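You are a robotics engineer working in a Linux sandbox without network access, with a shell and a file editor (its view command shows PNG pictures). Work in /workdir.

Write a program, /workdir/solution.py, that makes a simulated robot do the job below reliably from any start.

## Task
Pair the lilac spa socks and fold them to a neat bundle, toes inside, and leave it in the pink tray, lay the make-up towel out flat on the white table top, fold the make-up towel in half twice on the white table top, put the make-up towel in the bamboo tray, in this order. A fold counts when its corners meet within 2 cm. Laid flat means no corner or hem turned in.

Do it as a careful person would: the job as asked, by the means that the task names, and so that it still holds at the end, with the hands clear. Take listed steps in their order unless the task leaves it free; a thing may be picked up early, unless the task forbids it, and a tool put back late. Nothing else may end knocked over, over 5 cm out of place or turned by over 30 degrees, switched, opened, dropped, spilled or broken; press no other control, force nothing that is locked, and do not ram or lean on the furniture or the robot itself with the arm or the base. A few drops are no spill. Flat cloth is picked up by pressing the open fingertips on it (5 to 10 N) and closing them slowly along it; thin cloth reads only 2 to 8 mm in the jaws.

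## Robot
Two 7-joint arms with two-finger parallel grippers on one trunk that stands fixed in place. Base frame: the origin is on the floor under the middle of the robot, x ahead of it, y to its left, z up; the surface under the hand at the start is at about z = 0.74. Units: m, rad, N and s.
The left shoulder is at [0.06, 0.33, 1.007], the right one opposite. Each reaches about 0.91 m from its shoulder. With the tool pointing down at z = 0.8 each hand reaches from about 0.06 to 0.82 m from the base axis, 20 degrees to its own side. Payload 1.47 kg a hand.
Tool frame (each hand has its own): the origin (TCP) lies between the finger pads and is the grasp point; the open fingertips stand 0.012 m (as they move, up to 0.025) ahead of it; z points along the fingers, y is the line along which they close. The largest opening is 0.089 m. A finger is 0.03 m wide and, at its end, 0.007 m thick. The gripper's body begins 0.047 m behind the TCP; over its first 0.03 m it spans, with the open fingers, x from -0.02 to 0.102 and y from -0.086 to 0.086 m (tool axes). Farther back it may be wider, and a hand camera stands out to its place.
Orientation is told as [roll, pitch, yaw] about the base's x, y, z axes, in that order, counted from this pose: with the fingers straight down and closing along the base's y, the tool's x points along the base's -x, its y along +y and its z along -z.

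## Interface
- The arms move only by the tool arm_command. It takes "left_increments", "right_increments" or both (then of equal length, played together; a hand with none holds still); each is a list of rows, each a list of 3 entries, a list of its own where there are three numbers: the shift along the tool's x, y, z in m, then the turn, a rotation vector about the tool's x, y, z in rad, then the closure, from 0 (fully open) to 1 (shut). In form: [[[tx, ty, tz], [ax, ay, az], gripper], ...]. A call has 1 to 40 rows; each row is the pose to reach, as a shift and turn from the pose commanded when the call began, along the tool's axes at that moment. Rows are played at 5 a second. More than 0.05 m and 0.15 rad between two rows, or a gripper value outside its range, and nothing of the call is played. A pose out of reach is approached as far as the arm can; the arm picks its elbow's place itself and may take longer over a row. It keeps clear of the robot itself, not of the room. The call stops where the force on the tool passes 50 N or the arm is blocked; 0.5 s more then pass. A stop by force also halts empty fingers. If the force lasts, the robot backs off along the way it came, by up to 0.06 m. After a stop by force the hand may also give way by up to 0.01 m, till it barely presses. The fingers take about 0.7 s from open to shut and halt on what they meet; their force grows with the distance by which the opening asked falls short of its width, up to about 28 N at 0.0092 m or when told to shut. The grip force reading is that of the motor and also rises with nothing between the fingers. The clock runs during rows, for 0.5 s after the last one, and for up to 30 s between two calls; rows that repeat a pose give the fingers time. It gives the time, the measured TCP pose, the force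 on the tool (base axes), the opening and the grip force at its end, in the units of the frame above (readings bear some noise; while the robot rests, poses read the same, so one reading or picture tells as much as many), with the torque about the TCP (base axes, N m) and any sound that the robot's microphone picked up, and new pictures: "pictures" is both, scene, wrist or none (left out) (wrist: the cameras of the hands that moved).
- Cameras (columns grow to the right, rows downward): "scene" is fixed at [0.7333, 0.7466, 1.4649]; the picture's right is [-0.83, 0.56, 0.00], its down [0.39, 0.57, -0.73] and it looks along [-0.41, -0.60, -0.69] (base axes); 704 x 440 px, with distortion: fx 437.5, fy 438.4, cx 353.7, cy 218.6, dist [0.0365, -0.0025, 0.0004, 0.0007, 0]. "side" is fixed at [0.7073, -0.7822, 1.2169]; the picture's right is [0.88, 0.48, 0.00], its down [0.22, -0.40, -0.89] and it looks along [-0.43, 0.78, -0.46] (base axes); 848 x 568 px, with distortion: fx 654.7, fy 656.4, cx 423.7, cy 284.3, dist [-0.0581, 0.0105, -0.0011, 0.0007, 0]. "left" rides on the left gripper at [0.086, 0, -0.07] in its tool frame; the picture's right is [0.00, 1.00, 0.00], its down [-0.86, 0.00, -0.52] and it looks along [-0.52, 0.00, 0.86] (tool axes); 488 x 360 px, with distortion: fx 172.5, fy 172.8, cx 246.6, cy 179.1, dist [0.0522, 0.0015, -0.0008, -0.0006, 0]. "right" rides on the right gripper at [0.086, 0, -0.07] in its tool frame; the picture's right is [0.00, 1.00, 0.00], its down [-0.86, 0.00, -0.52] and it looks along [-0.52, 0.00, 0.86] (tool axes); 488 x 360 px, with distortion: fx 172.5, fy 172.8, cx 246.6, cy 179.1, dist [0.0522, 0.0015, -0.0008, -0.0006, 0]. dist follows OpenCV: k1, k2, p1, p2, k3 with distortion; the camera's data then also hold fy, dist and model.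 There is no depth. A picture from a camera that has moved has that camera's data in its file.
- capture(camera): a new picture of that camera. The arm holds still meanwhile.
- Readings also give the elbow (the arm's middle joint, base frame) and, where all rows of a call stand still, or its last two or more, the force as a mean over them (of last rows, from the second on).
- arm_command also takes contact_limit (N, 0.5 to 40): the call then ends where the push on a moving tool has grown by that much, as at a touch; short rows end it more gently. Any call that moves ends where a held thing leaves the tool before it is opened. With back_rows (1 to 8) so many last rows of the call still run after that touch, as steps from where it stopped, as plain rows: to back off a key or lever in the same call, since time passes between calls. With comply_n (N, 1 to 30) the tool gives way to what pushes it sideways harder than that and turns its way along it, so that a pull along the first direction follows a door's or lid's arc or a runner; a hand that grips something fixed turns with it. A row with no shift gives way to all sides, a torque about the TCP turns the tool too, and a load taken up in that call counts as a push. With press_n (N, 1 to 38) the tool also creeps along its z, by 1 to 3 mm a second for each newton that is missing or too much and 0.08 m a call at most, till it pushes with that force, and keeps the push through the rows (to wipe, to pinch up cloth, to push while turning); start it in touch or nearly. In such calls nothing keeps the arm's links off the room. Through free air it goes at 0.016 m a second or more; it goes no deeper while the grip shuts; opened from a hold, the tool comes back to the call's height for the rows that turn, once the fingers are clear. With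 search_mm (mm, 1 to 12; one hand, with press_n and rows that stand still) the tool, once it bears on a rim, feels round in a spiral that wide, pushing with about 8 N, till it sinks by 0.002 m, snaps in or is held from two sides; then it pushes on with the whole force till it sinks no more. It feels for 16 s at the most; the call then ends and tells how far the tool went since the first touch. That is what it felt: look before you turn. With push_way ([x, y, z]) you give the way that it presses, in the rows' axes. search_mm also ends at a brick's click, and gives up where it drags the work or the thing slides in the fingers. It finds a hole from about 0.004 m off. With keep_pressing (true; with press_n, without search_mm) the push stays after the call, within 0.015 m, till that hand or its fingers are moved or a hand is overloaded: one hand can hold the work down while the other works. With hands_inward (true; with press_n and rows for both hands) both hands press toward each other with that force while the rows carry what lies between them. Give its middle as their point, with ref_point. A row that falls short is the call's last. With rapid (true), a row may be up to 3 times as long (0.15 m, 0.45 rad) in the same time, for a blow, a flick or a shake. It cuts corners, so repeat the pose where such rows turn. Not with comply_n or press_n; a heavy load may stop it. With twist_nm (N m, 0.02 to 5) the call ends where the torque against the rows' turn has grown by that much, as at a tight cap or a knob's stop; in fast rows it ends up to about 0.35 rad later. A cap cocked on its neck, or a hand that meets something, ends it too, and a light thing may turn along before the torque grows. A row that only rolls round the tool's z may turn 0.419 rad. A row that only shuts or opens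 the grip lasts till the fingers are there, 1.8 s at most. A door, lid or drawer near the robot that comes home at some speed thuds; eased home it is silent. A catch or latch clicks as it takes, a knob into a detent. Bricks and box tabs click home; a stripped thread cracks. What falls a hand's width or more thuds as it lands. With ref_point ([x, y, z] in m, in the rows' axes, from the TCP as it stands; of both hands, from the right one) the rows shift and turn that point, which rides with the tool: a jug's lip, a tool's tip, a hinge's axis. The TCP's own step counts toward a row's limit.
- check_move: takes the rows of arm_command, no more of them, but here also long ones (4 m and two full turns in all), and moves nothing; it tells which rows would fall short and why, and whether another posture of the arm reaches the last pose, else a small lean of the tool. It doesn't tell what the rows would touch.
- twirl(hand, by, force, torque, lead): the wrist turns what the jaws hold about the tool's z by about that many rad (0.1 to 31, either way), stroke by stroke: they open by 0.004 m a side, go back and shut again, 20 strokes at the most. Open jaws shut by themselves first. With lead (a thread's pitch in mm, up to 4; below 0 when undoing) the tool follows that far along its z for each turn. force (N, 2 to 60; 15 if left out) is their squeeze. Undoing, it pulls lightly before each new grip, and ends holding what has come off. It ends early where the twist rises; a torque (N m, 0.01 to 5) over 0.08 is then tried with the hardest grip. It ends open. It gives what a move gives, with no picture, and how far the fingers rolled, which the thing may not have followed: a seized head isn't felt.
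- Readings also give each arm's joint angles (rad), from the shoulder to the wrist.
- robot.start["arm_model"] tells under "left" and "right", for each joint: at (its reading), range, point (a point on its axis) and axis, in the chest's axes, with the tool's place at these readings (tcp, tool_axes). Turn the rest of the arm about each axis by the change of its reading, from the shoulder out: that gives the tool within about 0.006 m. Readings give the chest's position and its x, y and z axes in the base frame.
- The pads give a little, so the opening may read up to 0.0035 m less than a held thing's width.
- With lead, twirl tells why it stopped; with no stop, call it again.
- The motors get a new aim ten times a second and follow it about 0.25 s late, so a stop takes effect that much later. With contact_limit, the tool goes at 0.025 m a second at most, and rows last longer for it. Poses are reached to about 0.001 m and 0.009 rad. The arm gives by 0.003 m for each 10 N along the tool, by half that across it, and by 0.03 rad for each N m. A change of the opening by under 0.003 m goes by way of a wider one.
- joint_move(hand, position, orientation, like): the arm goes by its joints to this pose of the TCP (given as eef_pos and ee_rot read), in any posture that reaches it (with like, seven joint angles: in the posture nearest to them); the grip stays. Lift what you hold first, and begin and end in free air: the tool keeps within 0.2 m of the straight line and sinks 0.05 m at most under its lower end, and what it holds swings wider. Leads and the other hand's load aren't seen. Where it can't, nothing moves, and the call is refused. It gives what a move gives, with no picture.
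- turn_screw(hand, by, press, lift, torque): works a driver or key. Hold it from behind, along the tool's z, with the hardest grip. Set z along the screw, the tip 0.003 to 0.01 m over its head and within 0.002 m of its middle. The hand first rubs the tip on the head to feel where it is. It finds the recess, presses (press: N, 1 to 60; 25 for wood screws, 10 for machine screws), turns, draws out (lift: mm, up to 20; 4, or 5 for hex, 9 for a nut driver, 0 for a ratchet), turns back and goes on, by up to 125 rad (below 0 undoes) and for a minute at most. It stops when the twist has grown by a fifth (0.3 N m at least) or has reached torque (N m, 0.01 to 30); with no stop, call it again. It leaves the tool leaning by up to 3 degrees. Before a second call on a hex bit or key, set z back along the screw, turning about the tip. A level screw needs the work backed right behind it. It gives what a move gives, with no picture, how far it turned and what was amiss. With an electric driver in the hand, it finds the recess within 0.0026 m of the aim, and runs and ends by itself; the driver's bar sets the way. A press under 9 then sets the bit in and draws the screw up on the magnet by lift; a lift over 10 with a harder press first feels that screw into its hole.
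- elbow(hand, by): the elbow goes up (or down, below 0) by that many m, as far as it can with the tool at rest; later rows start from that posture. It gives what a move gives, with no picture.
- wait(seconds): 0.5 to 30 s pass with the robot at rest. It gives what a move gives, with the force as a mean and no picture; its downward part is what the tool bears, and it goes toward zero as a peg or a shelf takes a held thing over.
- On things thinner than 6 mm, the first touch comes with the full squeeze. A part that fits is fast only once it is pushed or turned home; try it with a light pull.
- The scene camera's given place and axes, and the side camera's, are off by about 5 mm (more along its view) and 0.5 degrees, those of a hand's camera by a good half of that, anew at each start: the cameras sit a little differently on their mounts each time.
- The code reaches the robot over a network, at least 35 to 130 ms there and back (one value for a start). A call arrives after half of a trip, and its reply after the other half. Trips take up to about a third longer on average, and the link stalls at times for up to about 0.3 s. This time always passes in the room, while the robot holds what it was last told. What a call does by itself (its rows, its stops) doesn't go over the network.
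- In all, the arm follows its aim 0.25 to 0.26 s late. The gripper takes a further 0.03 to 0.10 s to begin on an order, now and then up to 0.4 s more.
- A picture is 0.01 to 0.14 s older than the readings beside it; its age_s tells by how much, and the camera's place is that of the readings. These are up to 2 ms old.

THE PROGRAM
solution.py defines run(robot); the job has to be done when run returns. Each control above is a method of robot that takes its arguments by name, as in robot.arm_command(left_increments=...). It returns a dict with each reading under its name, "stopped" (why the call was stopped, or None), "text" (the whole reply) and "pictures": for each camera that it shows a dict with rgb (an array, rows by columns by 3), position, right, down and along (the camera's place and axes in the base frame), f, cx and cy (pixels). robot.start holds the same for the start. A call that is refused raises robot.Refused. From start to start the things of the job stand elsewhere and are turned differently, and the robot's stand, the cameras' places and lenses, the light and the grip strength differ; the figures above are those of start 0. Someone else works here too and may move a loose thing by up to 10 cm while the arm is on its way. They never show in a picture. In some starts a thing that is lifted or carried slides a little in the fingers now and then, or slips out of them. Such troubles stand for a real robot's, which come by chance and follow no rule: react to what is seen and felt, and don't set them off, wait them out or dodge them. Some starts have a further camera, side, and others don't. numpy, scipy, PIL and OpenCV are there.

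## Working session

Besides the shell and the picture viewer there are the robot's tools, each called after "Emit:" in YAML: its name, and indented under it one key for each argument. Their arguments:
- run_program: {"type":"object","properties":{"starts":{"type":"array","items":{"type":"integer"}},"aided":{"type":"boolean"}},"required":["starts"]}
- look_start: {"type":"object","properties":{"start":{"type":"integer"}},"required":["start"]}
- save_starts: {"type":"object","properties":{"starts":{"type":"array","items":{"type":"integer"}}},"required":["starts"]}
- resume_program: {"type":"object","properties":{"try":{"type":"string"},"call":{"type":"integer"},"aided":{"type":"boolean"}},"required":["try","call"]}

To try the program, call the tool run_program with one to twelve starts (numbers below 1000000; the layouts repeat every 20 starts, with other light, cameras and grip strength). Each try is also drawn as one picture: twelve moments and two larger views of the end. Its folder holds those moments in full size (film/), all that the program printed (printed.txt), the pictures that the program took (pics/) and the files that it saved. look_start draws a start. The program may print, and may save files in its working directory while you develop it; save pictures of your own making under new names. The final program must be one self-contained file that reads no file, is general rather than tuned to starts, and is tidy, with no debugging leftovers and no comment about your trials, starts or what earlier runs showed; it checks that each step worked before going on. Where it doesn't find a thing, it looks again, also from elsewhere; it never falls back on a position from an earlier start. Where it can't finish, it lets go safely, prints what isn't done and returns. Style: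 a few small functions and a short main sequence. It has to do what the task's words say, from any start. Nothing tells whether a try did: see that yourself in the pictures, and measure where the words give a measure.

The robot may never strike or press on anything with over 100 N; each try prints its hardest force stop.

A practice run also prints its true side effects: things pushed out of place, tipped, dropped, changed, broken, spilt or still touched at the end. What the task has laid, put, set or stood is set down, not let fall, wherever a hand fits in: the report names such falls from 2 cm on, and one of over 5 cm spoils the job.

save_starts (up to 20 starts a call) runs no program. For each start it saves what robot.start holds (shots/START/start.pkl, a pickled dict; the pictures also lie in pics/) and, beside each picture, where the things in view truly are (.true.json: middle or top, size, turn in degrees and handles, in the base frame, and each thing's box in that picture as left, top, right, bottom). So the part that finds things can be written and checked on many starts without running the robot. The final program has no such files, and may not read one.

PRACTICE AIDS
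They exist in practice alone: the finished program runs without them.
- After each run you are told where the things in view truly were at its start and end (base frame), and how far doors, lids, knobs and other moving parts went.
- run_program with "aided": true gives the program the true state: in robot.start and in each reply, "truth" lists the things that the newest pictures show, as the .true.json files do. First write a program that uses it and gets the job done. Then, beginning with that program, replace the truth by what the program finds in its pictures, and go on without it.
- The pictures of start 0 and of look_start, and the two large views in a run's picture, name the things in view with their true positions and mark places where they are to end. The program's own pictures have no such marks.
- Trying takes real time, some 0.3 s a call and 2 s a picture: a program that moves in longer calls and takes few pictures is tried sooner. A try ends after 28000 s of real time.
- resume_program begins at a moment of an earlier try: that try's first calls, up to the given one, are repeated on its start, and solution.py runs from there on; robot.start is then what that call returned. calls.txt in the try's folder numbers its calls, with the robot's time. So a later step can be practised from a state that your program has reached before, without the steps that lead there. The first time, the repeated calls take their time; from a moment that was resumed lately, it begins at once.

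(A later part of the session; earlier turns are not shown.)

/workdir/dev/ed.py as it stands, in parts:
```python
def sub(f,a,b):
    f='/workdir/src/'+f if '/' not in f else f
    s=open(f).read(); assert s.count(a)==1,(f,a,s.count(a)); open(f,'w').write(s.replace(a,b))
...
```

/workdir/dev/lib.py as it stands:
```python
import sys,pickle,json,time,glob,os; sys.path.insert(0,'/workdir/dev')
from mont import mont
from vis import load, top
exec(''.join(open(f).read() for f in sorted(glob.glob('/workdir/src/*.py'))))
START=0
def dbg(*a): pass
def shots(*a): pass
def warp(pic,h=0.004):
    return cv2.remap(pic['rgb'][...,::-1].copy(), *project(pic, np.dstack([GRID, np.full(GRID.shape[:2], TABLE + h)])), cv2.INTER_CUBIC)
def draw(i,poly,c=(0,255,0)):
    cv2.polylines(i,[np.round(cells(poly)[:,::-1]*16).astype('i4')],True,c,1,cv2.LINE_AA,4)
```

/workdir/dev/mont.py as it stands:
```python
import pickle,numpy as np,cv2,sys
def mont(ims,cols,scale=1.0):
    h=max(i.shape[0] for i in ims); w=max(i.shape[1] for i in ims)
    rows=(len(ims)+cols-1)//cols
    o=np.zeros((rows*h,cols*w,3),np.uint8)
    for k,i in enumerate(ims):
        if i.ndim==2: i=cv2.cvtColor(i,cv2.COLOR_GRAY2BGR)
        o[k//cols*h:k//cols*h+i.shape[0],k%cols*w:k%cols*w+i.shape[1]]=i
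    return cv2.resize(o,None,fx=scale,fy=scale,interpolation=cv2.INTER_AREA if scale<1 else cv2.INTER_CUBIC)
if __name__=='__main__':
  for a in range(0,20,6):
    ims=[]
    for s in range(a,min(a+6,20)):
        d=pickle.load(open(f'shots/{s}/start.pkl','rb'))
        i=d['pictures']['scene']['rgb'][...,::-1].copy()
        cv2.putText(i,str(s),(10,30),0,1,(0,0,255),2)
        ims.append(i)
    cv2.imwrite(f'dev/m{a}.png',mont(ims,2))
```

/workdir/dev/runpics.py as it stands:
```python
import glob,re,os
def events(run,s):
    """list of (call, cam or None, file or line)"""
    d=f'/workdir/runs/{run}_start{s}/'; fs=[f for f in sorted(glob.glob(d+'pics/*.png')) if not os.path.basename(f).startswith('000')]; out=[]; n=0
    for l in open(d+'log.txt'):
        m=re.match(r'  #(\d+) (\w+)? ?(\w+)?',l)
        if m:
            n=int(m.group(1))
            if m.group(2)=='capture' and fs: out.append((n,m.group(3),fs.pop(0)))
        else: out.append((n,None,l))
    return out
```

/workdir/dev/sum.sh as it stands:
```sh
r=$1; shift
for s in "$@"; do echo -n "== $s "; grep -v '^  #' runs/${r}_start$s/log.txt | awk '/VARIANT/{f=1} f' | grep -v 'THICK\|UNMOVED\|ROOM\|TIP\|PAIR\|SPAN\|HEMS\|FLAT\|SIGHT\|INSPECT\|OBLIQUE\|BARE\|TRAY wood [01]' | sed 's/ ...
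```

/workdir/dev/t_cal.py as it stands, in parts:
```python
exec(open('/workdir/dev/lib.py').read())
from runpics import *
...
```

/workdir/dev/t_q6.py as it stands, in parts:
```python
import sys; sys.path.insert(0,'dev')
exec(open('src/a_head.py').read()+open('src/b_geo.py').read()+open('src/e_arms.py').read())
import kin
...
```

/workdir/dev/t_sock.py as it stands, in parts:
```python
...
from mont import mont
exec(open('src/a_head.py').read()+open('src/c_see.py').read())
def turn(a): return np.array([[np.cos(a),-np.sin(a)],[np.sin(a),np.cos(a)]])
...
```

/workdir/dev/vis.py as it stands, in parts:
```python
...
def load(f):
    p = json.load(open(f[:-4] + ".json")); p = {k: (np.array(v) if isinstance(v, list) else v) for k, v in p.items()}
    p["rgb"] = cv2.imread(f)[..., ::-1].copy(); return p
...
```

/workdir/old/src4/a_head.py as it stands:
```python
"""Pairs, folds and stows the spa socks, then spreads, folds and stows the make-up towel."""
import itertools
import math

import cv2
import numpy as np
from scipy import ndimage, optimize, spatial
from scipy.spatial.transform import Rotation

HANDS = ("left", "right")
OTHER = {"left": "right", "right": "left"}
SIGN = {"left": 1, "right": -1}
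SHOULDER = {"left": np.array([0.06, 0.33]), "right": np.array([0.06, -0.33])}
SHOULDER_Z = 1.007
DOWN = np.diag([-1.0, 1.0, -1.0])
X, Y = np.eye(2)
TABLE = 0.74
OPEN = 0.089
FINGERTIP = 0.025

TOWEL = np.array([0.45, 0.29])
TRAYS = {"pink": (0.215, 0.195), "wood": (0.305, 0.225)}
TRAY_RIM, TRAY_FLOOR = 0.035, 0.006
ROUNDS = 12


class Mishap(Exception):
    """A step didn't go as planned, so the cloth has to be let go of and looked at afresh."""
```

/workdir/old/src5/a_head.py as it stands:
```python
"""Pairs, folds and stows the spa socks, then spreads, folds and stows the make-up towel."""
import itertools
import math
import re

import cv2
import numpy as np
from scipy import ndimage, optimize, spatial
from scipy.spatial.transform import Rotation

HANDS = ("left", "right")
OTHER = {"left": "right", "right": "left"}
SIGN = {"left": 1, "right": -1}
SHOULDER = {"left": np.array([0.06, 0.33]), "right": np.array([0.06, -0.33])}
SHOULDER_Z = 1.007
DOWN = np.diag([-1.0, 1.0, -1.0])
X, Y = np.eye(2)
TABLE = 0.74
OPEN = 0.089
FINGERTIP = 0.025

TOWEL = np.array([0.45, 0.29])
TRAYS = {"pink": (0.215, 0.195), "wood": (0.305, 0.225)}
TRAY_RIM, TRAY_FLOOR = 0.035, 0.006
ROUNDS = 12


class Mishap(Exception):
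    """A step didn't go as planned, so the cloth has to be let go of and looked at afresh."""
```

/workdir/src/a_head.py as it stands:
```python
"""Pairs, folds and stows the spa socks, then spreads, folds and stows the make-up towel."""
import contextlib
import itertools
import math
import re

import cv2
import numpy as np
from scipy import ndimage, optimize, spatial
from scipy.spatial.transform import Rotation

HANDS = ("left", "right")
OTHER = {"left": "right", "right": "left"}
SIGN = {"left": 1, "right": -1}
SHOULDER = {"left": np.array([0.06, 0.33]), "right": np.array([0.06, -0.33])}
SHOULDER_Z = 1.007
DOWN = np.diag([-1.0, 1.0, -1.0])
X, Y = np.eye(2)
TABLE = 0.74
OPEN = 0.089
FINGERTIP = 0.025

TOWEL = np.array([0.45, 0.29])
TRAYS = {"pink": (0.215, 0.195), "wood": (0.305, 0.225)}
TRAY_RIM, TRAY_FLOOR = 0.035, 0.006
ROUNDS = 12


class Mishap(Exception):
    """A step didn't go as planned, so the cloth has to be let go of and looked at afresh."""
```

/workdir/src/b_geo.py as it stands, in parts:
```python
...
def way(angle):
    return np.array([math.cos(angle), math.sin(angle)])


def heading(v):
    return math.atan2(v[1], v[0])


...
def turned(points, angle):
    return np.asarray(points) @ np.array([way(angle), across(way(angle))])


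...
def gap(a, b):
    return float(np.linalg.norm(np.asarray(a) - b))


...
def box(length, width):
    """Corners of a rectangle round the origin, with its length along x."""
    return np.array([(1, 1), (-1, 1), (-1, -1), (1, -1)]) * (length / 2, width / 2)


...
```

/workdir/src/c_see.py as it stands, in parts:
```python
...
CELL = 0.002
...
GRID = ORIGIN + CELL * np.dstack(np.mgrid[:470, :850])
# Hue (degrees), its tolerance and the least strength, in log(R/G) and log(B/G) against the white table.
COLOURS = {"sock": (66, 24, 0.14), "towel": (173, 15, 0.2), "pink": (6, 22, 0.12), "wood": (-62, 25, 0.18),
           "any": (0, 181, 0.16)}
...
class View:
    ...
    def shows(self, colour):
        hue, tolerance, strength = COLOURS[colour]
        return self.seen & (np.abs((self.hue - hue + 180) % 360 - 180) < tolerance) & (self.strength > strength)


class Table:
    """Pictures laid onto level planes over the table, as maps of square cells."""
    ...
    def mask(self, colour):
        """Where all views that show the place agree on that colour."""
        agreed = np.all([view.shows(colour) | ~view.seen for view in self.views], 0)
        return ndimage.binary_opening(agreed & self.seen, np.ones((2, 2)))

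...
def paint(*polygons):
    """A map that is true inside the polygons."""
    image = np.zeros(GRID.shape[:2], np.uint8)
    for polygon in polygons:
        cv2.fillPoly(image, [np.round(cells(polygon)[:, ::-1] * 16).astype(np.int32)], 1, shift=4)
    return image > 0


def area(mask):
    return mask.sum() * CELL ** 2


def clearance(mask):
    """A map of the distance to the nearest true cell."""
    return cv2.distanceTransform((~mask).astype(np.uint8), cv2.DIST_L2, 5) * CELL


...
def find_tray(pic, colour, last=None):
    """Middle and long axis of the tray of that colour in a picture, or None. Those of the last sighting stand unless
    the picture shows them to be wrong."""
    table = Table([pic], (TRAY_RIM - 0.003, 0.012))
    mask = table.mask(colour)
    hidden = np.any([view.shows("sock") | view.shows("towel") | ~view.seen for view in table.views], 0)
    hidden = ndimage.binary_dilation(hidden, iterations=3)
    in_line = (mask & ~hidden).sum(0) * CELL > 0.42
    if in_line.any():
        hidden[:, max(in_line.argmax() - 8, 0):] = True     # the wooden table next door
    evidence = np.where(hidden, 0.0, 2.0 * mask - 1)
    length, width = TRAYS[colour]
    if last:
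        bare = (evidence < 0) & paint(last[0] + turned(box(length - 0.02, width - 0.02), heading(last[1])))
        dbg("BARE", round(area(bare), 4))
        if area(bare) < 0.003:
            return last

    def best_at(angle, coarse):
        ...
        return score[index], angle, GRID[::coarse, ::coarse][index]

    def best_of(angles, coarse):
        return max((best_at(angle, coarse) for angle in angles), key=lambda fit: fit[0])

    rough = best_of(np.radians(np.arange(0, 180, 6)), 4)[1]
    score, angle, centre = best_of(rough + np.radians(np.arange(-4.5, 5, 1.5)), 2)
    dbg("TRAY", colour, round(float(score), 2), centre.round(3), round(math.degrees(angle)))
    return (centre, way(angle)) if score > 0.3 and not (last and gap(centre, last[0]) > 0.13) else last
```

View /workdir/dev/a.png

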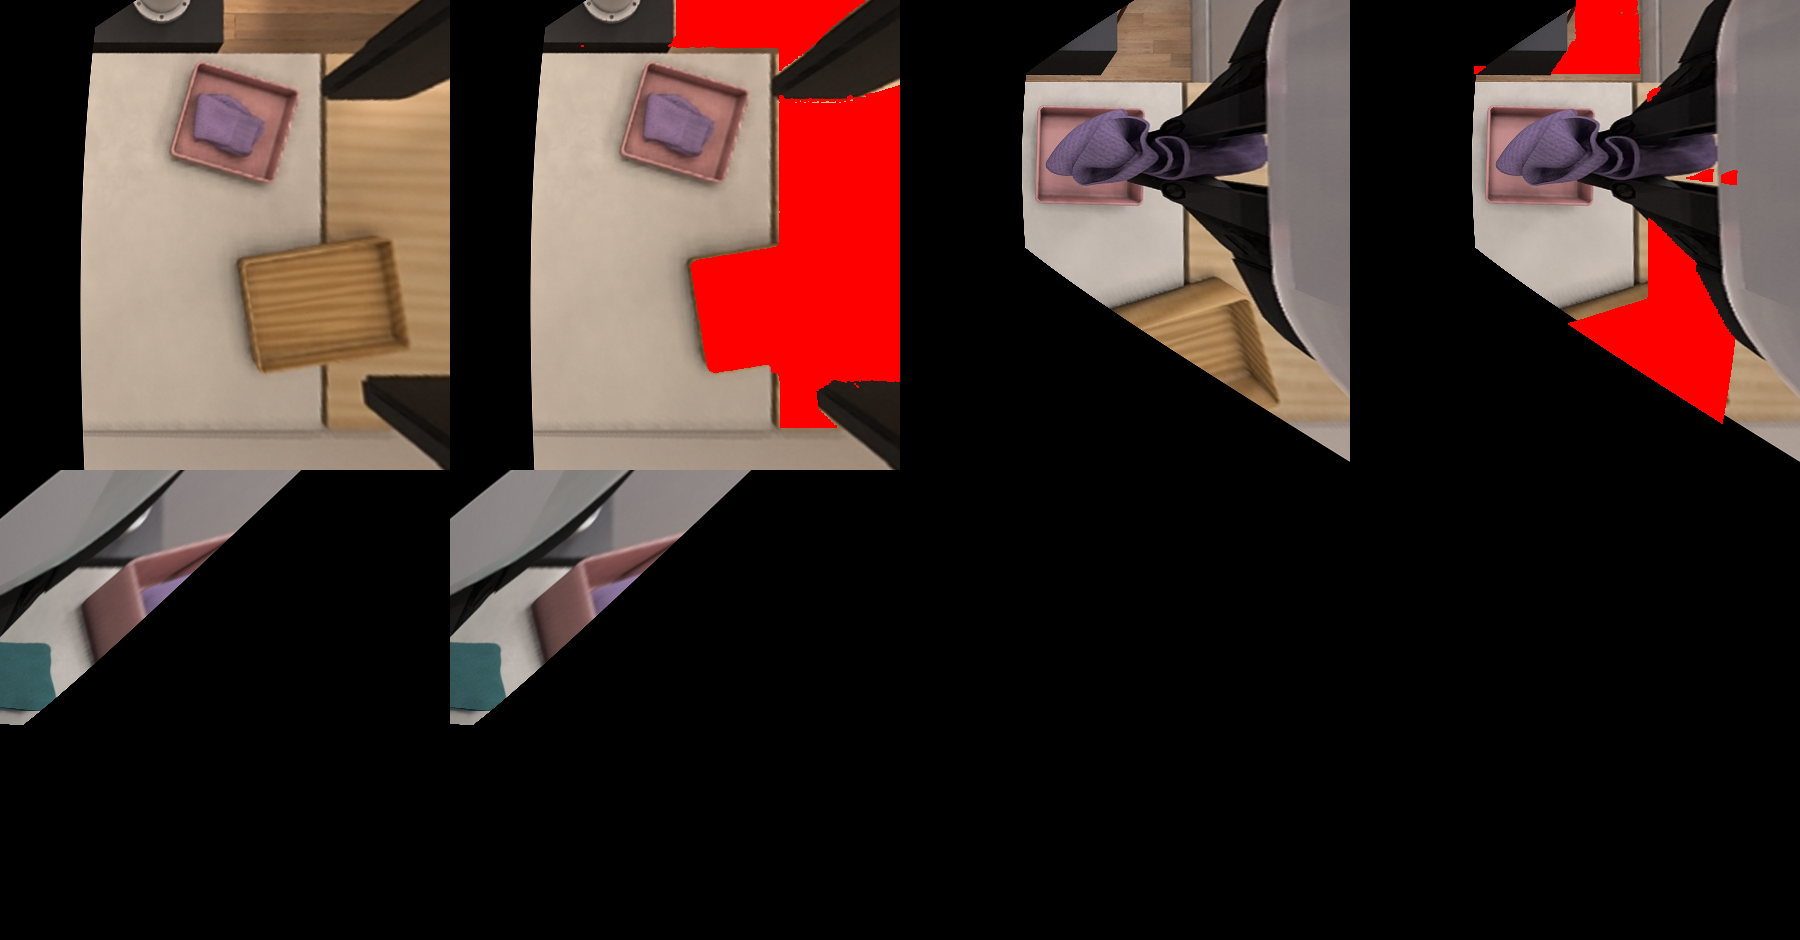

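```bash
cd /workdir; python - <<'EOF'
import json,glob,math
for s in range(20):
    f=sorted(glob.glob(f'shots/{s}/pics/*scene.true.json'))[0]
    for t in json.load(open(f))['things']:
        if 'bamboo' in t['name'] and 'top' in t:
            c=t['top']; rad=math.degrees(math.atan2(c[1]-0.33,c[0]-0.06)); print(s,c[:2],t['size'],t.get('yaw')%180,'r=%.3f'%math.hypot(c[0]-0.06,c[1]-0.33),'radial=%d'%rad,'off=%d'%((t['yaw']-90-rad+90)%180-90))
EOF
cat > dev/t_tray.py <<'EOF'
exec(open('/workdir/dev/lib.py').read())
from runpics import *
ims=[]
for run in ['012','013','014','015']:
  for d in sorted(glob.glob(f'/workdir/runs/{run}_start*')):
    s=d.split('start')[-1]; f=None
    for n,c,l in events(run,s):
        if c=='left': last=l
        elif not c and l.startswith('TRAY pink 0') or not c and l.startswith('TRAY pink 1') or not c and l.startswith('TRAY wood 0'): f=last; break
    if not f: continue
    p=load(f); T=Table([p],(0.02,)); v=T.views[0]
    g=np.clip(v.strength*v.shows('wood')*230,0,255).astype('u1'); j=cv2.applyColorMap(g,cv2.COLORMAP_JET)[:,430:]
    j=cv2.resize(j,None,fx=0.5,fy=0.5,interpolation=cv2.INTER_AREA); cv2.putText(j,s,(5,225),0,0.5,(255,255,255),1); ims.append(j)
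cv2.imwrite('/workdir/dev/a.png',mont(ims,8))
EOF
python dev/t_tray.py
```

```text
0 [0.569, 0.375] [0.291, 0.211] 90.0 r=0.511 radial=5 off=-5
1 [0.772, 0.425] [0.291, 0.211] 96.0 r=0.718 radial=7 off=-1
2 [0.836, 0.583] [0.291, 0.211] 107.0 r=0.816 radial=18 off=-1
3 [0.619, 0.375] [0.291, 0.211] 90.0 r=0.561 radial=4 off=-4
4 [0.619, 0.425] [0.291, 0.211] 90.0 r=0.567 radial=9 off=-9
5 [0.574, 0.326] [0.291, 0.211] 89.0 r=0.514 radial=0 off=0
6 [0.797, 0.491] [0.291, 0.211] 63.0 r=0.754 radial=12 off=-39
7 [0.77, 0.42] [0.291, 0.211] 123.0 r=0.716 radial=7 off=25
8 [0.755, 0.486] [0.291, 0.211] 89.0 r=0.712 radial=12 off=-13
9 [0.569, 0.425] [0.291, 0.211] 90.0 r=0.518 radial=10 off=-10
10 [0.619, 0.475] [0.291, 0.211] 90.0 r=0.577 radial=14 off=-14
11 [0.569, 0.425] [0.291, 0.211] 90.0 r=0.518 radial=10 off=-10
12 [0.625, 0.433] [0.291, 0.211] 88.0 r=0.574 radial=10 off=-12
13 [0.619, 0.425] [0.291, 0.211] 90.0 r=0.567 radial=9 off=-9
14 [0.704, 0.654] [0.291, 0.211] 99.0 r=0.721 radial=26 off=-17
15 [0.764, 0.478] [0.291, 0.211] 75.0 r=0.719 radial=11 off=-26
16 [0.578, 0.378] [0.291, 0.211] 87.0 r=0.520 radial=5 off=-8
17 [0.781, 0.485] [0.291, 0.211] 164.0 r=0.737 radial=12 off=61
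18 [0.577, 0.383] [0.291, 0.211] 88.0 r=0.520 radial=5 off=-7
19 [0.813, 0.493] [0.291, 0.211] 33.0 r=0.770 radial=12 off=-69
```

View /workdir/dev/a.png

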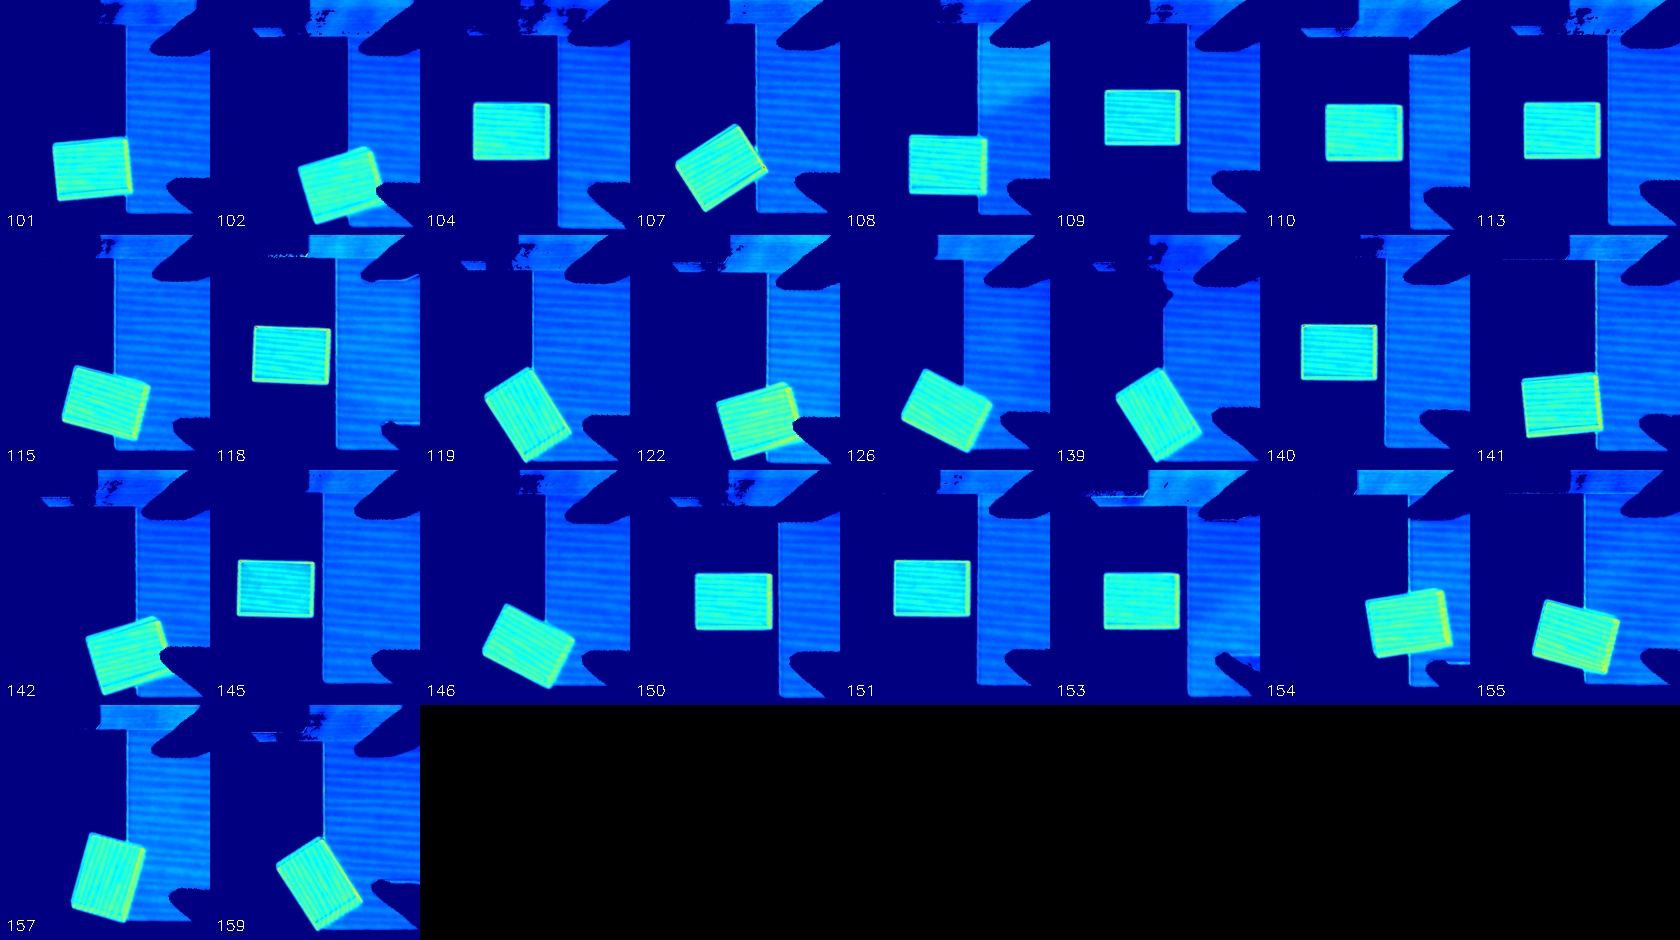

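```bash
cd /workdir; mkdir -p old/src6; cp src/* old/src6/; cat dev/ed.py; python - <<'EOF'
exec(open('/workdir/dev/ed.py').read())
sub('src/c_see.py','"wood": (-62, 25, 0.18)','"wood": (-62, 25, 0.33)')
sub('src/c_see.py','''    hidden = ndimage.binary_dilation(hidden, iterations=3)
    in_line = (mask & ~hidden).sum(0) * CELL > 0.42
    if in_line.any():
        hidden[:, max(in_line.argmax() - 8, 0):] = True     # the wooden table next door
''','''    hidden = ndimage.binary_dilation(hidden, iterations=3) | (GRID[..., 0] < NEAR_EDGE)
''')
sub('src/a_head.py','TABLE = 0.74\n','TABLE, NEAR_EDGE = 0.74, 0.21\n')
EOF
cat > dev/t_tray.py <<'EOF'
exec(open('/workdir/dev/lib.py').read())
from runpics import *
from multiprocessing import Pool
def truth(s):
    f=sorted(glob.glob(f'/workdir/shots/{int(s)%20}/pics/*scene.true.json'))[0]
    return [(np.array(t['top'][:2]),t['yaw']) for t in json.load(open(f))['things'] if 'bamboo' in t['name'] and 'top' in t][0]
def job(a):
    global dbg
    run,s=a; out=[]; done=set(); c0,y0=truth(s)
    for n,c,l in events(run,s):
        if c=='left': last=l
        elif not c and l.startswith(('TRAY ','BARE')) and last not in done:
            done.add(last); p=load(last); v=Table([p],(0.02,)).views[0]
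            inside=paint(c0+turned(box(0.27,0.19),math.radians(y0)))&v.seen&~v.shows('towel')&~v.shows('sock')
            if area(inside)<0.008: continue
            nxt=(GRID[...,1]>0.7)&(GRID[...,0]>0.27)&(GRID[...,0]<0.9)&v.seen&(clearance(paint(c0+turned(box(0.3,0.22),math.radians(y0))))>0.04)&(np.abs(v.hue+62)<25)
            log=[]; dbg=lambda *a: log.append(a)
            r=find_tray(p,'wood'); r2=find_tray(p,'wood',(c0,way(math.radians(y0))))
            out.append(f"{s} #{n} {l[:9]:9} seen {area(inside):.3f} in {np.percentile(v.strength[inside],[5,50]).round(2)} next {np.percentile(v.strength[nxt],[50,95]).round(2) if nxt.any() else ''} score {log[0][2]} err {r and (round(1000*gap(r[0],c0)), round((math.degrees(heading(r[1]))-y0+90)%180-90))} bare {log[1][1]}".replace('\n',''))
    return out
jobs=[(run,d.split('start')[-1]) for run in ['012','013','014','015'] for d in sorted(glob.glob(f'/workdir/runs/{run}_start*'))]
with Pool(4) as P:
    for o in P.map(job,jobs):
        for l in o: print(l)
EOF
python dev/t_tray.py
```

```text
def sub(f,a,b):
    f='/workdir/src/'+f if '/' not in f else f
    s=open(f).read(); assert s.count(a)==1,(f,a,s.count(a)); open(f,'w').write(s.replace(a,b))
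def cut(f,a,b,new):
    f='/workdir/src/'+f if '/' not in f else f
    s=open(f).read(); i=s.index(a); j=s.index(b,i+1) if b else len(s); open(f,'w').write(s[:i]+new+s[j:])
101 #68 TRAY pink seen 0.052 in [0.4  0.45] next [0.25 0.27] score 1.16 err (3, -2) bare 0.0
101 #79 TRAY pink seen 0.028 in [0.37 0.45] next [0.22 0.27] score 0.59 err (17, -2) bare 0.001
102 #68 TRAY pink seen 0.052 in [0.42 0.46] next [0.25 0.27] score 1.16 err (6, 2) bare 0.0
102 #80 TRAY pink seen 0.024 in [0.38 0.45] next [0.22 0.25] score 0.47 err (12, 2) bare 0.0
102 #289 TRAY wood seen 0.052 in [0.41 0.46] next [0.25 0.27] score 1.15 err (6, 2) bare 0.0
102 #300 TRAY wood seen 0.021 in [0.26 0.42] next [0.23 0.25] score 0.42 err (9, 2) bare 0.0001
102 #308 TRAY wood seen 0.019 in [0.15 0.4 ] next [0.24 0.27] score 0.6 err (9, 2) bare 0.0011
104 #68 TRAY pink seen 0.052 in [0.38 0.43] next [0.25 0.28] score 1.17 err (5, 0) bare 0.0
104 #80 TRAY pink seen 0.028 in [0.43 0.48] next  score 0.55 err (3, 0) bare 0.0
104 #88 TRAY pink seen 0.040 in [0.42 0.46] next [0.26 0.29] score 0.78 err (6, 0) bare 0.0
104 #214 TRAY wood seen 0.052 in [0.39 0.43] next [0.25 0.28] score 1.18 err (5, 0) bare 0.0
104 #224 TRAY wood seen 0.013 in [0.18 0.41] next [0.19 0.28] score 0.3 err None bare 0.001
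104 #232 TRAY wood seen 0.021 in [0.13 0.33] next [0.25 0.28] score 0.49 err (1, 0) bare 0.0073
107 #68 TRAY pink seen 0.052 in [0.41 0.46] next [0.25 0.28] score 1.15 err (7, 5) bare 0.0
108 #66 TRAY pink seen 0.052 in [0.39 0.43] next [0.25 0.32] score 1.22 err (2, 1) bare 0.0001
108 #78 TRAY pink seen 0.025 in [0.32 0.37] next [0.17 0.27] score 0.35 err (6, 0) bare 0.0054
109 #87 TRAY pink seen 0.052 in [0.37 0.4 ] next [0.23 0.26] score 1.12 err (7, 0) bare 0.0001
109 #98 TRAY pink seen 0.037 in [0.39 0.44] next [0.23 0.26] score 0.74 err (6, 0) bare 0.0001
109 #106 TRAY pink seen 0.036 in [0.38 0.42] next [0.23 0.26] score 0.71 err (3, 0) bare 0.0001
110 #86 TRAY pink seen 0.052 in [0.4  0.44] next [0.26 0.28] score 1.17 err (9, 0) bare 0.0011
110 #99 TRAY pink seen 0.028 in [0.42 0.47] next  score 0.54 err (9, 0) bare 0.0
110 #107 TRAY pink seen 0.031 in [0.42 0.46] next [0.26 0.29] score 0.62 err (9, 0) bare 0.0
113 #67 TRAY pink seen 0.052 in [0.39 0.42] next [0.25 0.27] score 1.16 err (6, 0) bare 0.0
113 #79 TRAY pink seen 0.032 in [0.4  0.45] next [0.24 0.27] score 0.65 err (11, 0) bare 0.0
113 #87 TRAY pink seen 0.040 in [0.39 0.44] next [0.24 0.27] score 0.78 err (3, 0) bare 0.0
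115 #103 TRAY pink seen 0.052 in [0.41 0.46] next [0.26 0.28] score 1.24 err (4, 2) bare 0.0
115 #115 TRAY pink seen 0.017 in [0.4  0.46] next [0.24 0.28] score 0.4 err (10, 2) bare 0.0
118 #88 TRAY pink seen 0.052 in [0.37 0.41] next [0.27 0.3 ] score 1.19 err (3, 0) bare 0.0
118 #100 TRAY pink seen 0.027 in [0.4  0.46] next [0.25 0.29] score 0.56 err (5, 0) bare 0.0
118 #108 TRAY pink seen 0.029 in [0.4  0.45] next [0.27 0.3 ] score 0.6 err (3, 0) bare 0.0
119 #67 TRAY pink seen 0.052 in [0.41 0.45] next [0.25 0.27] score 1.25 err (3, 0) bare 0.0
119 #79 TRAY pink seen 0.020 in [0.39 0.43] next [0.23 0.26] score 0.42 err (16, 4) bare 0.0
119 #226 TRAY wood seen 0.052 in [0.4  0.45] next [0.25 0.27] score 1.25 err (6, 0) bare 0.0
119 #228 TRAY wood seen 0.052 in [0.39 0.43] next [0.24 0.27] score 1.24 err (3, 0) bare 0.0
119 #230 TRAY wood seen 0.047 in [0.41 0.45] next [0.25 0.27] score 1.08 err (5, 0) bare 0.0
119 #240 TRAY wood seen 0.052 in [0.4  0.45] next [0.25 0.27] score 1.25 err (6, 0) bare 0.0
119 #242 TRAY wood seen 0.052 in [0.39 0.44] next [0.24 0.27] score 1.24 err (3, 0) bare 0.0
119 #244 TRAY wood seen 0.047 in [0.41 0.45] next [0.25 0.27] score 1.08 err (5, 0) bare 0.0
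119 #254 TRAY wood seen 0.052 in [0.4  0.45] next [0.25 0.27] score 1.25 err (6, 0) bare 0.0
119 #256 TRAY wood seen 0.052 in [0.39 0.44] next [0.24 0.27] score 1.24 err (3, 0) bare 0.0
119 #258 TRAY wood seen 0.047 in [0.41 0.46] next [0.25 0.27] score 1.08 err (5, 0) bare 0.0
119 #268 TRAY wood seen 0.052 in [0.41 0.45] next [0.25 0.27] score 1.26 err (3, 0) bare 0.0
119 #270 TRAY wood seen 0.052 in [0.39 0.43] next [0.24 0.27] score 1.24 err (3, 0) bare 0.0
119 #272 TRAY wood seen 0.047 in [0.41 0.45] next [0.25 0.27] score 1.07 err (5, 0) bare 0.0
119 #282 TRAY wood seen 0.052 in [0.4  0.45] next [0.25 0.27] score 1.26 err (3, 0) bare 0.0
119 #284 TRAY wood seen 0.052 in [0.39 0.44] next [0.24 0.27] score 1.24 err (3, 0) bare 0.0
119 #286 TRAY wood seen 0.047 in [0.41 0.46] next [0.25 0.27] score 1.07 err (1, 0) bare 0.0
119 #296 TRAY wood seen 0.052 in [0.4  0.45] next [0.25 0.27] score 1.25 err (6, 0) bare 0.0
119 #298 TRAY wood seen 0.052 in [0.39 0.44] next [0.24 0.27] score 1.23 err (3, 0) bare 0.0
119 #300 TRAY wood seen 0.047 in [0.41 0.46] next [0.25 0.27] score 1.07 err (5, 0) bare 0.0
119 #310 TRAY wood seen 0.052 in [0.4  0.45] next [0.25 0.27] score 1.24 err (6, 0) bare 0.0
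119 #312 TRAY wood seen 0.052 in [0.39 0.44] next [0.24 0.27] score 1.24 err (3, 0) bare 0.0
119 #314 TRAY wood seen 0.047 in [0.41 0.46] next [0.25 0.27] score 1.07 err (1, 0) bare 0.0
119 #324 TRAY wood seen 0.052 in [0.4  0.45] next [0.25 0.27] score 1.25 err (6, 0) bare 0.0
119 #326 TRAY wood seen 0.052 in [0.39 0.44] next [0.24 0.27] score 1.24 err (3, 0) bare 0.0
119 #328 TRAY wood seen 0.048 in [0.41 0.45] next [0.25 0.27] score 1.08 err (1, 0) bare 0.0
120 #181 TRAY wood seen 0.052 in [0.37 0.4 ] next [0.24 0.26] score 1.14 err (3, 0) bare 0.0002
120 #191 BARE 0.0 seen 0.026 in [0.2  0.37] next [0.22 0.26] score 0.43 err (3, 0) bare 0.006
120 #199 TRAY wood seen 0.034 in [0.2  0.36] next [0.23 0.27] score 0.65 err (3, 0) bare 0.0054
122 #240 TRAY wood seen 0.051 in [0.43 0.48] next [0.28 0.31] score 1.15 err (4, 2) bare 0.0
122 #250 BARE 0.0 seen 0.020 in [0.31 0.43] next [0.26 0.29] score 0.44 err (9, 2) bare 0.0001
122 #258 TRAY wood seen 0.020 in [0.18 0.43] next [0.27 0.31] score 0.65 err (10, -2) bare 0.0008
123 #208 TRAY wood seen 0.052 in [0.38 0.41] next [0.25 0.28] score 1.19 err (6, 0) bare 0.0
123 #218 BARE 0.0 seen 0.014 in [0.16 0.37] next [0.22 0.27] score 0.34 err (3, 0) bare 0.0033
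123 #226 TRAY wood seen 0.028 in [0.17 0.35] next [0.24 0.28] score 0.64 err (6, 0) bare 0.0058
125 #326 TRAY wood seen 0.052 in [0.36 0.39] next [0.25 0.28] score 1.1 err (8, 1) bare 0.0007
125 #344 TRAY wood seen 0.052 in [0.36 0.39] next [0.25 0.28] score 1.12 err (8, 1) bare 0.0004
126 #219 TRAY wood seen 0.052 in [0.42 0.46] next [0.24 0.27] score 1.24 err (8, 3) bare 0.0002
126 #229 BARE 0.0 seen 0.020 in [0.19 0.42] next [0.23 0.27] score 0.45 err (3, 3) bare 0.0002
126 #237 TRAY wood seen 0.019 in [0.13 0.35] next [0.24 0.27] score 0.61 err (11, 3) bare 0.0032
127 #342 TRAY wood seen 0.052 in [0.41 0.46] next [0.25 0.27] score 1.24 err (4, 0) bare 0.0001
128 #182 TRAY wood seen 0.052 in [0.41 0.46] next [0.24 0.27] score 1.14 err (4, 1) bare 0.0003
128 #193 BARE 0.00 seen 0.029 in [0.18 0.4 ] next  score 0.54 err (10, 1) bare 0.0038
128 #201 TRAY wood seen 0.026 in [0.17 0.38] next [0.24 0.29] score 0.59 err (7, 1) bare 0.0043
129 #203 TRAY wood seen 0.052 in [0.38 0.42] next [0.25 0.27] score 1.2 err (6, 0) bare 0.0
129 #213 BARE 0.0 seen 0.017 in [0.16 0.36] next [0.23 0.27] score 0.34 err (6, 0) bare 0.0057
129 #221 TRAY wood seen 0.023 in [0.14 0.34] next [0.24 0.28] score 0.53 err (3, 0) bare 0.008
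132 #186 TRAY wood seen 0.052 in [0.38 0.41] next [0.24 0.26] score 1.15 err (6, 2) bare 0.0001
132 #196 BARE 0.0 seen 0.014 in [0.14 0.34] next [0.2  0.26] score 0.29 err None bare 0.005
132 #204 TRAY wood seen 0.022 in [0.14 0.33] next [0.23 0.27] score 0.39 err (4, 2) bare 0.0095
139 #311 TRAY wood seen 0.052 in [0.41 0.45] next [0.24 0.27] score 1.23 err (3, 0) bare 0.0
139 #329 TRAY wood seen 0.052 in [0.41 0.45] next [0.24 0.26] score 1.23 err (3, -3) bare 0.0
140 #68 TRAY pink seen 0.052 in [0.37 0.41] next [0.26 0.28] score 1.13 err (6, 0) bare 0.0003
140 #80 BARE 0.0 seen 0.024 in [0.41 0.46] next [0.24 0.27] score 0.52 err (5, 0) bare 0.0
140 #88 BARE 0.0 seen 0.037 in [0.4  0.44] next [0.25 0.28] score 0.73 err (3, 0) bare 0.0
141 #69 TRAY pink seen 0.052 in [0.4  0.45] next [0.25 0.28] score 1.22 err (5, -2) bare 0.0001
141 #81 BARE 0.0 seen 0.030 in [0.38 0.46] next [0.24 0.28] score 0.61 err (8, -2) bare 0.0004
141 #314 TRAY wood seen 0.052 in [0.4  0.45] next [0.25 0.28] score 1.22 err (5, -2) bare 0.0
141 #325 BARE 0.0 seen 0.018 in [0.18 0.33] next [0.25 0.28] score 0.22 err None bare 0.0114
141 #333 BARE 0.0 seen 0.023 in [0.17 0.36] next [0.26 0.29] score 0.59 err (7, -2) bare 0.0038
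141 #335 BARE 0.0 seen 0.023 in [0.17 0.36] next [0.26 0.29] score 0.59 err (7, -2) bare 0.0037
141 #351 BARE 0.0 seen 0.052 in [0.34 0.39] next [0.26 0.29] score 1.12 err (7, -2) bare 0.0024
142 #68 TRAY pink seen 0.050 in [0.41 0.46] next [0.25 0.27] score 1.14 err (5, 2) bare 0.0
142 #80 BARE 0.0 seen 0.026 in [0.37 0.44] next [0.21 0.23] score 0.45 err (14, 2) bare 0.0
145 #68 TRAY pink seen 0.052 in [0.35 0.39] next [0.25 0.28] score 1.09 err (3, 1) bare 0.0011
145 #80 BARE 0.0 seen 0.043 in [0.4  0.45] next  score 0.86 err (3, 0) bare 0.0001
145 #88 BARE 0.0 seen 0.040 in [0.39 0.43] next [0.25 0.28] score 0.77 err (6, 0) bare 0.0
146 #68 TRAY pink seen 0.052 in [0.42 0.46] next [0.25 0.27] score 1.25 err (3, 3) bare 0.0
146 #279 TRAY wood seen 0.052 in [0.42 0.47] next [0.25 0.27] score 1.25 err (3, 3) bare 0.0
146 #290 BARE 0.0 seen 0.035 in [0.34 0.42] next [0.26 0.29] score 0.67 err (7, 3) bare 0.0001
146 #299 BARE 0.0 seen 0.016 in [0.14 0.35] next [0.24 0.28] score 0.55 err (9, 3) bare 0.0023
150 #89 TRAY pink seen 0.052 in [0.39 0.43] next [0.25 0.27] score 1.16 err (7, 0) bare 0.0
150 #101 BARE 0.0 seen 0.021 in [0.4  0.45] next  score 0.43 err (48, -90) bare 0.0
150 #109 BARE 0.0 seen 0.032 in [0.4  0.44] next [0.24 0.27] score 0.62 err (10, 0) bare 0.0
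151 #108 TRAY pink seen 0.052 in [0.37 0.4 ] next [0.25 0.27] score 1.15 err (5, 0) bare 0.0005
151 #119 BARE 0.0 seen 0.035 in [0.38 0.43] next [0.22 0.25] score 0.67 err (3, 0) bare 0.0006
151 #127 BARE 0.0 seen 0.041 in [0.39 0.43] next [0.25 0.28] score 0.8 err (4, 0) bare 0.0001
151 #471 TRAY wood seen 0.052 in [0.37 0.4 ] next [0.25 0.27] score 1.15 err (5, 0) bare 0.0006
151 #481 BARE 0.0 seen 0.029 in [0.23 0.32] next [0.25 0.28] score 0.28 err None bare 0.0184
151 #489 BARE 0.0 seen 0.021 in [0.14 0.33] next [0.26 0.28] score 0.39 err (4, -2) bare 0.01
151 #491 BARE 0.0 seen 0.021 in [0.14 0.33] next [0.26 0.29] score 0.41 err (4, -2) bare 0.0093
151 #507 BARE 0.0 seen 0.052 in [0.32 0.36] next [0.26 0.28] score 0.95 err (3, 0) bare 0.009
153 #68 TRAY pink seen 0.052 in [0.41 0.44] next [0.25 0.3 ] score 1.14 err (6, 0) bare 0.0
153 #80 BARE 0.0 seen 0.033 in [0.42 0.47] next [0.25 0.28] score 0.66 err (7, 0) bare 0.0
153 #88 BARE 0.0 seen 0.041 in [0.42 0.45] next [0.23 0.26] score 0.79 err (6, 0) bare 0.0
153 #301 TRAY wood seen 0.052 in [0.41 0.44] next [0.25 0.3 ] score 1.14 err (5, 0) bare 0.0
153 #314 BARE 0.0 seen 0.052 in [0.34 0.38] next [0.26 0.31] score 1.12 err (1, 0) bare 0.0021
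154 #89 TRAY pink seen 0.052 in [0.43 0.47] next [0.26 0.29] score 1.22 err (8, 0) bare 0.0
154 #299 TRAY wood seen 0.052 in [0.42 0.47] next [0.26 0.29] score 1.22 err (8, 0) bare 0.0
155 #85 TRAY pink seen 0.052 in [0.42 0.47] next [0.25 0.28] score 1.22 err (2, 2) bare 0.0
155 #96 BARE 0.0 seen 0.017 in [0.4  0.46] next [0.23 0.26] score 0.38 err (12, 2) bare 0.0
155 #328 TRAY wood seen 0.052 in [0.42 0.47] next [0.25 0.28] score 1.22 err (2, 2) bare 0.0
155 #339 BARE 0.0 seen 0.017 in [0.21 0.4 ] next [0.22 0.26] score 0.37 err (15, 0) bare 0.0009
155 #347 BARE 0.00 seen 0.015 in [0.17 0.4 ] next [0.26 0.3 ] score 0.57 err (8, 2) bare 0.0014
155 #349 BARE 0.00 seen 0.015 in [0.17 0.39] next [0.26 0.29] score 0.56 err (8, 2) bare 0.0015
155 #366 BARE 0.00 seen 0.052 in [0.37 0.43] next [0.25 0.29] score 1.21 err (8, 2) bare 0.0013
157 #69 TRAY pink seen 0.052 in [0.42 0.46] next [0.28 0.31] score 1.23 err (8, 1) bare 0.0
157 #310 TRAY wood seen 0.052 in [0.42 0.46] next [0.28 0.31] score 1.23 err (8, 1) bare 0.0
157 #321 BARE 0.0 seen 0.029 in [0.2  0.34] next [0.26 0.3 ] score 0.41 err (5, -4) bare 0.0117
157 #329 BARE 0.00 seen 0.021 in [0.15 0.35] next [0.27 0.31] score 0.57 err (9, 1) bare 0.0035
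157 #331 BARE 0.00 seen 0.021 in [0.15 0.35] next [0.27 0.31] score 0.58 err (3, 1) bare 0.003
157 #347 BARE 0.00 seen 0.052 in [0.34 0.39] next [0.28 0.31] score 1.14 err (6, -4) bare 0.0021
159 #68 TRAY pink seen 0.052 in [0.41 0.46] next [0.24 0.27] score 1.22 err (3, 0) bare 0.0
159 #79 BARE 0.0 seen 0.020 in [0.03 0.43] next [0.22 0.26] score 0.34 err (22, 4) bare 0.0
159 #88 BARE 0.0 seen 0.009 in [0.41 0.45] next [0.24 0.28] score 0.26 err None bare 0.0
159 #256 TRAY wood seen 0.052 in [0.41 0.46] next [0.24 0.27] score 1.22 err (3, 0) bare 0.0
159 #266 BARE 0.0 seen 0.022 in [0.21 0.38] next [0.19 0.28] score 0.54 err (4, 0) bare 0.0036
159 #274 BARE 0.0 seen 0.019 in [0.17 0.39] next [0.24 0.28] score 0.61 err (8, 0) bare 0.0013
159 #276 BARE 0.0 seen 0.019 in [0.16 0.39] next [0.24 0.28] score 0.6 err (8, 0) bare 0.0014
159 #292 BARE 0.0 seen 0.052 in [0.36 0.41] next [0.24 0.28] score 1.14 err (4, 4) bare 0.0006
```

```bash
cd /workdir; python - <<'EOF'
exec(open('/workdir/dev/ed.py').read())
sub('src/c_see.py','''"wood": (-62, 25, 0.33),
           "any"''','''"bamboo": (-62, 25, 0.32),
           "wood": (-62, 25, 0.17), "any"''')
sub('src/c_see.py','''    hidden = ndimage.binary_dilation(hidden, iterations=3) | (GRID[..., 0] < NEAR_EDGE)
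''','''    hidden = ndimage.binary_dilation(hidden, iterations=3) | (GRID[..., 0] < NEAR_EDGE) | (table.mask("wood") & ~mask)
''')
sub('src/a_head.py','"wood": (0.305','"bamboo": (0.305')
sub('src/c_see.py','''    return (centre, way(angle)) if score > 0.3 and not (last and gap(centre, last[0]) > 0.13) else last''','''    found = score > 0.3 and gap(centre, last[0]) < 0.13 if last else score > 0.6
    return (centre, way(angle)) if found else last''')
EOF
sed -i "s/find_tray(p,'wood'/find_tray(p,'bamboo'/g" dev/t_tray.py; sed -i "s/r=find_tray(p,'bamboo');/r=find_tray(p,'bamboo',(c0+[0.04,-0.05],way(math.radians(y0))));/; s/score {log\[0\]\[2\]}/score {[l[2] for l in log if l[0]=='TRAY'][:1]}/; s/bare {log\[1\]\[1\]}/bare {[l[1] for l in log if l[0]=='BARE']}/" dev/t_tray.py; python dev/t_tray.py | grep -v '^119' | sed 's/np.float64//g; s/ in \[.*score/ score/' | awk '{print}' | grep -v 'seen 0.052' | grep -v 'pink'; grep -h '^TRAY pink [01]' runs/01[45]_*/log.txt | sort | head -5
```

```text
102 #300 TRAY wood seen 0.021 score [] err (64, 0) bare [(0.001), (0.0)]
102 #308 TRAY wood seen 0.019 score [0.52] err (10, 2) bare [(0.0144), (0.0)]
104 #224 TRAY wood seen 0.013 score [0.33] err (1, 0) bare [(0.0069), (0.0)]
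104 #232 TRAY wood seen 0.021 score [0.65] err (3, 0) bare [(0.0155), (0.0)]
120 #191 BARE 0.0 seen 0.026 score [0.57] err (4, 0) bare [(0.007), (0.0)]
120 #199 TRAY wood seen 0.034 score [0.79] err (5, 0) bare [(0.0103), (0.0)]
122 #240 TRAY wood seen 0.051 score [1.06] err (3, 2) bare [(0.0108), (0.0)]
122 #250 BARE 0.0 seen 0.020 score [] err (64, 0) bare [(0.0001), (0.0)]
122 #258 TRAY wood seen 0.020 score [0.56] err (10, -2) bare [(0.0132), (0.0)]
123 #218 BARE 0.0 seen 0.014 score [0.41] err (5, 0) bare [(0.0065), (0.0)]
123 #226 TRAY wood seen 0.028 score [0.79] err (6, 0) bare [(0.0172), (0.0)]
126 #229 BARE 0.0 seen 0.020 score [0.42] err (24, 3) bare [(0.011), (0.0)]
126 #237 TRAY wood seen 0.019 score [0.58] err (9, 3) bare [(0.0181), (0.0)]
128 #193 BARE 0.00 seen 0.029 score [0.61] err (6, 0) bare [(0.0146), (0.0003)]
128 #201 TRAY wood seen 0.026 score [0.63] err (7, 1) bare [(0.0183), (0.0)]
129 #213 BARE 0.0 seen 0.017 score [0.46] err (3, 0) bare [(0.0068), (0.0)]
129 #221 TRAY wood seen 0.023 score [0.71] err (6, 0) bare [(0.0168), (0.0)]
132 #196 BARE 0.0 seen 0.014 score [0.39] err (3, 0) bare [(0.0071), (0.0)]
132 #204 TRAY wood seen 0.022 score [0.62] err (4, 0) bare [(0.016), (0.0)]
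140 #80 BARE 0.0 seen 0.024 score [] err (64, 0) bare [(0.0), (0.0)]
140 #88 BARE 0.0 seen 0.037 score [0.74] err (4, 0) bare [(0.0046), (0.0)]
141 #81 BARE 0.0 seen 0.030 score [] err (64, 0) bare [(0.0002), (0.0)]
141 #325 BARE 0.0 seen 0.018 score [0.37] err (3, -2) bare [(0.0132), (0.0)]
141 #333 BARE 0.0 seen 0.023 score [0.62] err (7, -2) bare [(0.0159), (0.0)]
141 #335 BARE 0.0 seen 0.023 score [0.62] err (7, -2) bare [(0.016), (0.0)]
142 #80 BARE 0.0 seen 0.026 score [] err (64, 0) bare [(0.0), (0.0)]
145 #80 BARE 0.0 seen 0.043 score [] err (64, 0) bare [(0.0002), (0.0)]
145 #88 BARE 0.0 seen 0.040 score [] err (64, 0) bare [(0.0025), (0.0)]
146 #290 BARE 0.0 seen 0.035 score [0.64] err (7, 3) bare [(0.0088), (0.0)]
146 #299 BARE 0.0 seen 0.016 score [0.53] err (9, 3) bare [(0.0177), (0.0)]
150 #101 BARE 0.0 seen 0.021 score [0.44] err (48, -90) bare [(0.0067), (0.0)]
150 #109 BARE 0.0 seen 0.032 score [0.63] err (7, 0) bare [(0.0056), (0.0)]
151 #119 BARE 0.0 seen 0.035 score [] err (64, 0) bare [(0.0), (0.0)]
151 #127 BARE 0.0 seen 0.041 score [0.81] err (3, 0) bare [(0.0065), (0.0)]
151 #481 BARE 0.0 seen 0.029 score [0.51] err (4, 0) bare [(0.0157), (0.0)]
151 #489 BARE 0.0 seen 0.021 score [0.63] err (4, 0) bare [(0.016), (0.0)]
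151 #491 BARE 0.0 seen 0.021 score [0.64] err (4, 0) bare [(0.0158), (0.0)]
153 #80 BARE 0.0 seen 0.033 score [] err (64, 0) bare [(0.0), (0.0)]
153 #88 BARE 0.0 seen 0.041 score [0.81] err (3, 0) bare [(0.0061), (0.0)]
155 #96 BARE 0.0 seen 0.017 score [] err (64, 0) bare [(0.0), (0.0)]
155 #339 BARE 0.0 seen 0.017 score [0.36] err (23, 0) bare [(0.0084), (0.0)]
155 #347 BARE 0.00 seen 0.015 score [0.49] err (8, 2) bare [(0.0168), (0.0)]
155 #349 BARE 0.00 seen 0.015 score [0.49] err (10, 2) bare [(0.0172), (0.0)]
157 #321 BARE 0.0 seen 0.029 score [0.56] err (1, -4) bare [(0.0119), (0.0)]
157 #329 BARE 0.00 seen 0.021 score [0.57] err (3, 1) bare [(0.0166), (0.0)]
157 #331 BARE 0.00 seen 0.021 score [0.57] err (6, 1) bare [(0.0165), (0.0)]
159 #79 BARE 0.0 seen 0.020 score [0.34] err (22, 4) bare [(0.0132), (0.0)]
159 #88 BARE 0.0 seen 0.009 score [] err (64, 0) bare [(0.0), (0.0)]
159 #266 BARE 0.0 seen 0.022 score [0.55] err (4, 0) bare [(0.0156), (0.0)]
159 #274 BARE 0.0 seen 0.019 score [0.54] err (4, 0) bare [(0.0158), (0.0)]
159 #276 BARE 0.0 seen 0.019 score [0.54] err (4, 0) bare [(0.0158), (0.0)]
TRAY pink 1.23 [0.332 0.284] 86
TRAY pink 1.25 [0.456 0.336] 53
TRAY pink 1.31 [0.32  0.312] 88
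TRAY pink 1.32 [0.416 0.376] 90
TRAY pink 1.34 [0.316 0.384] 94
```

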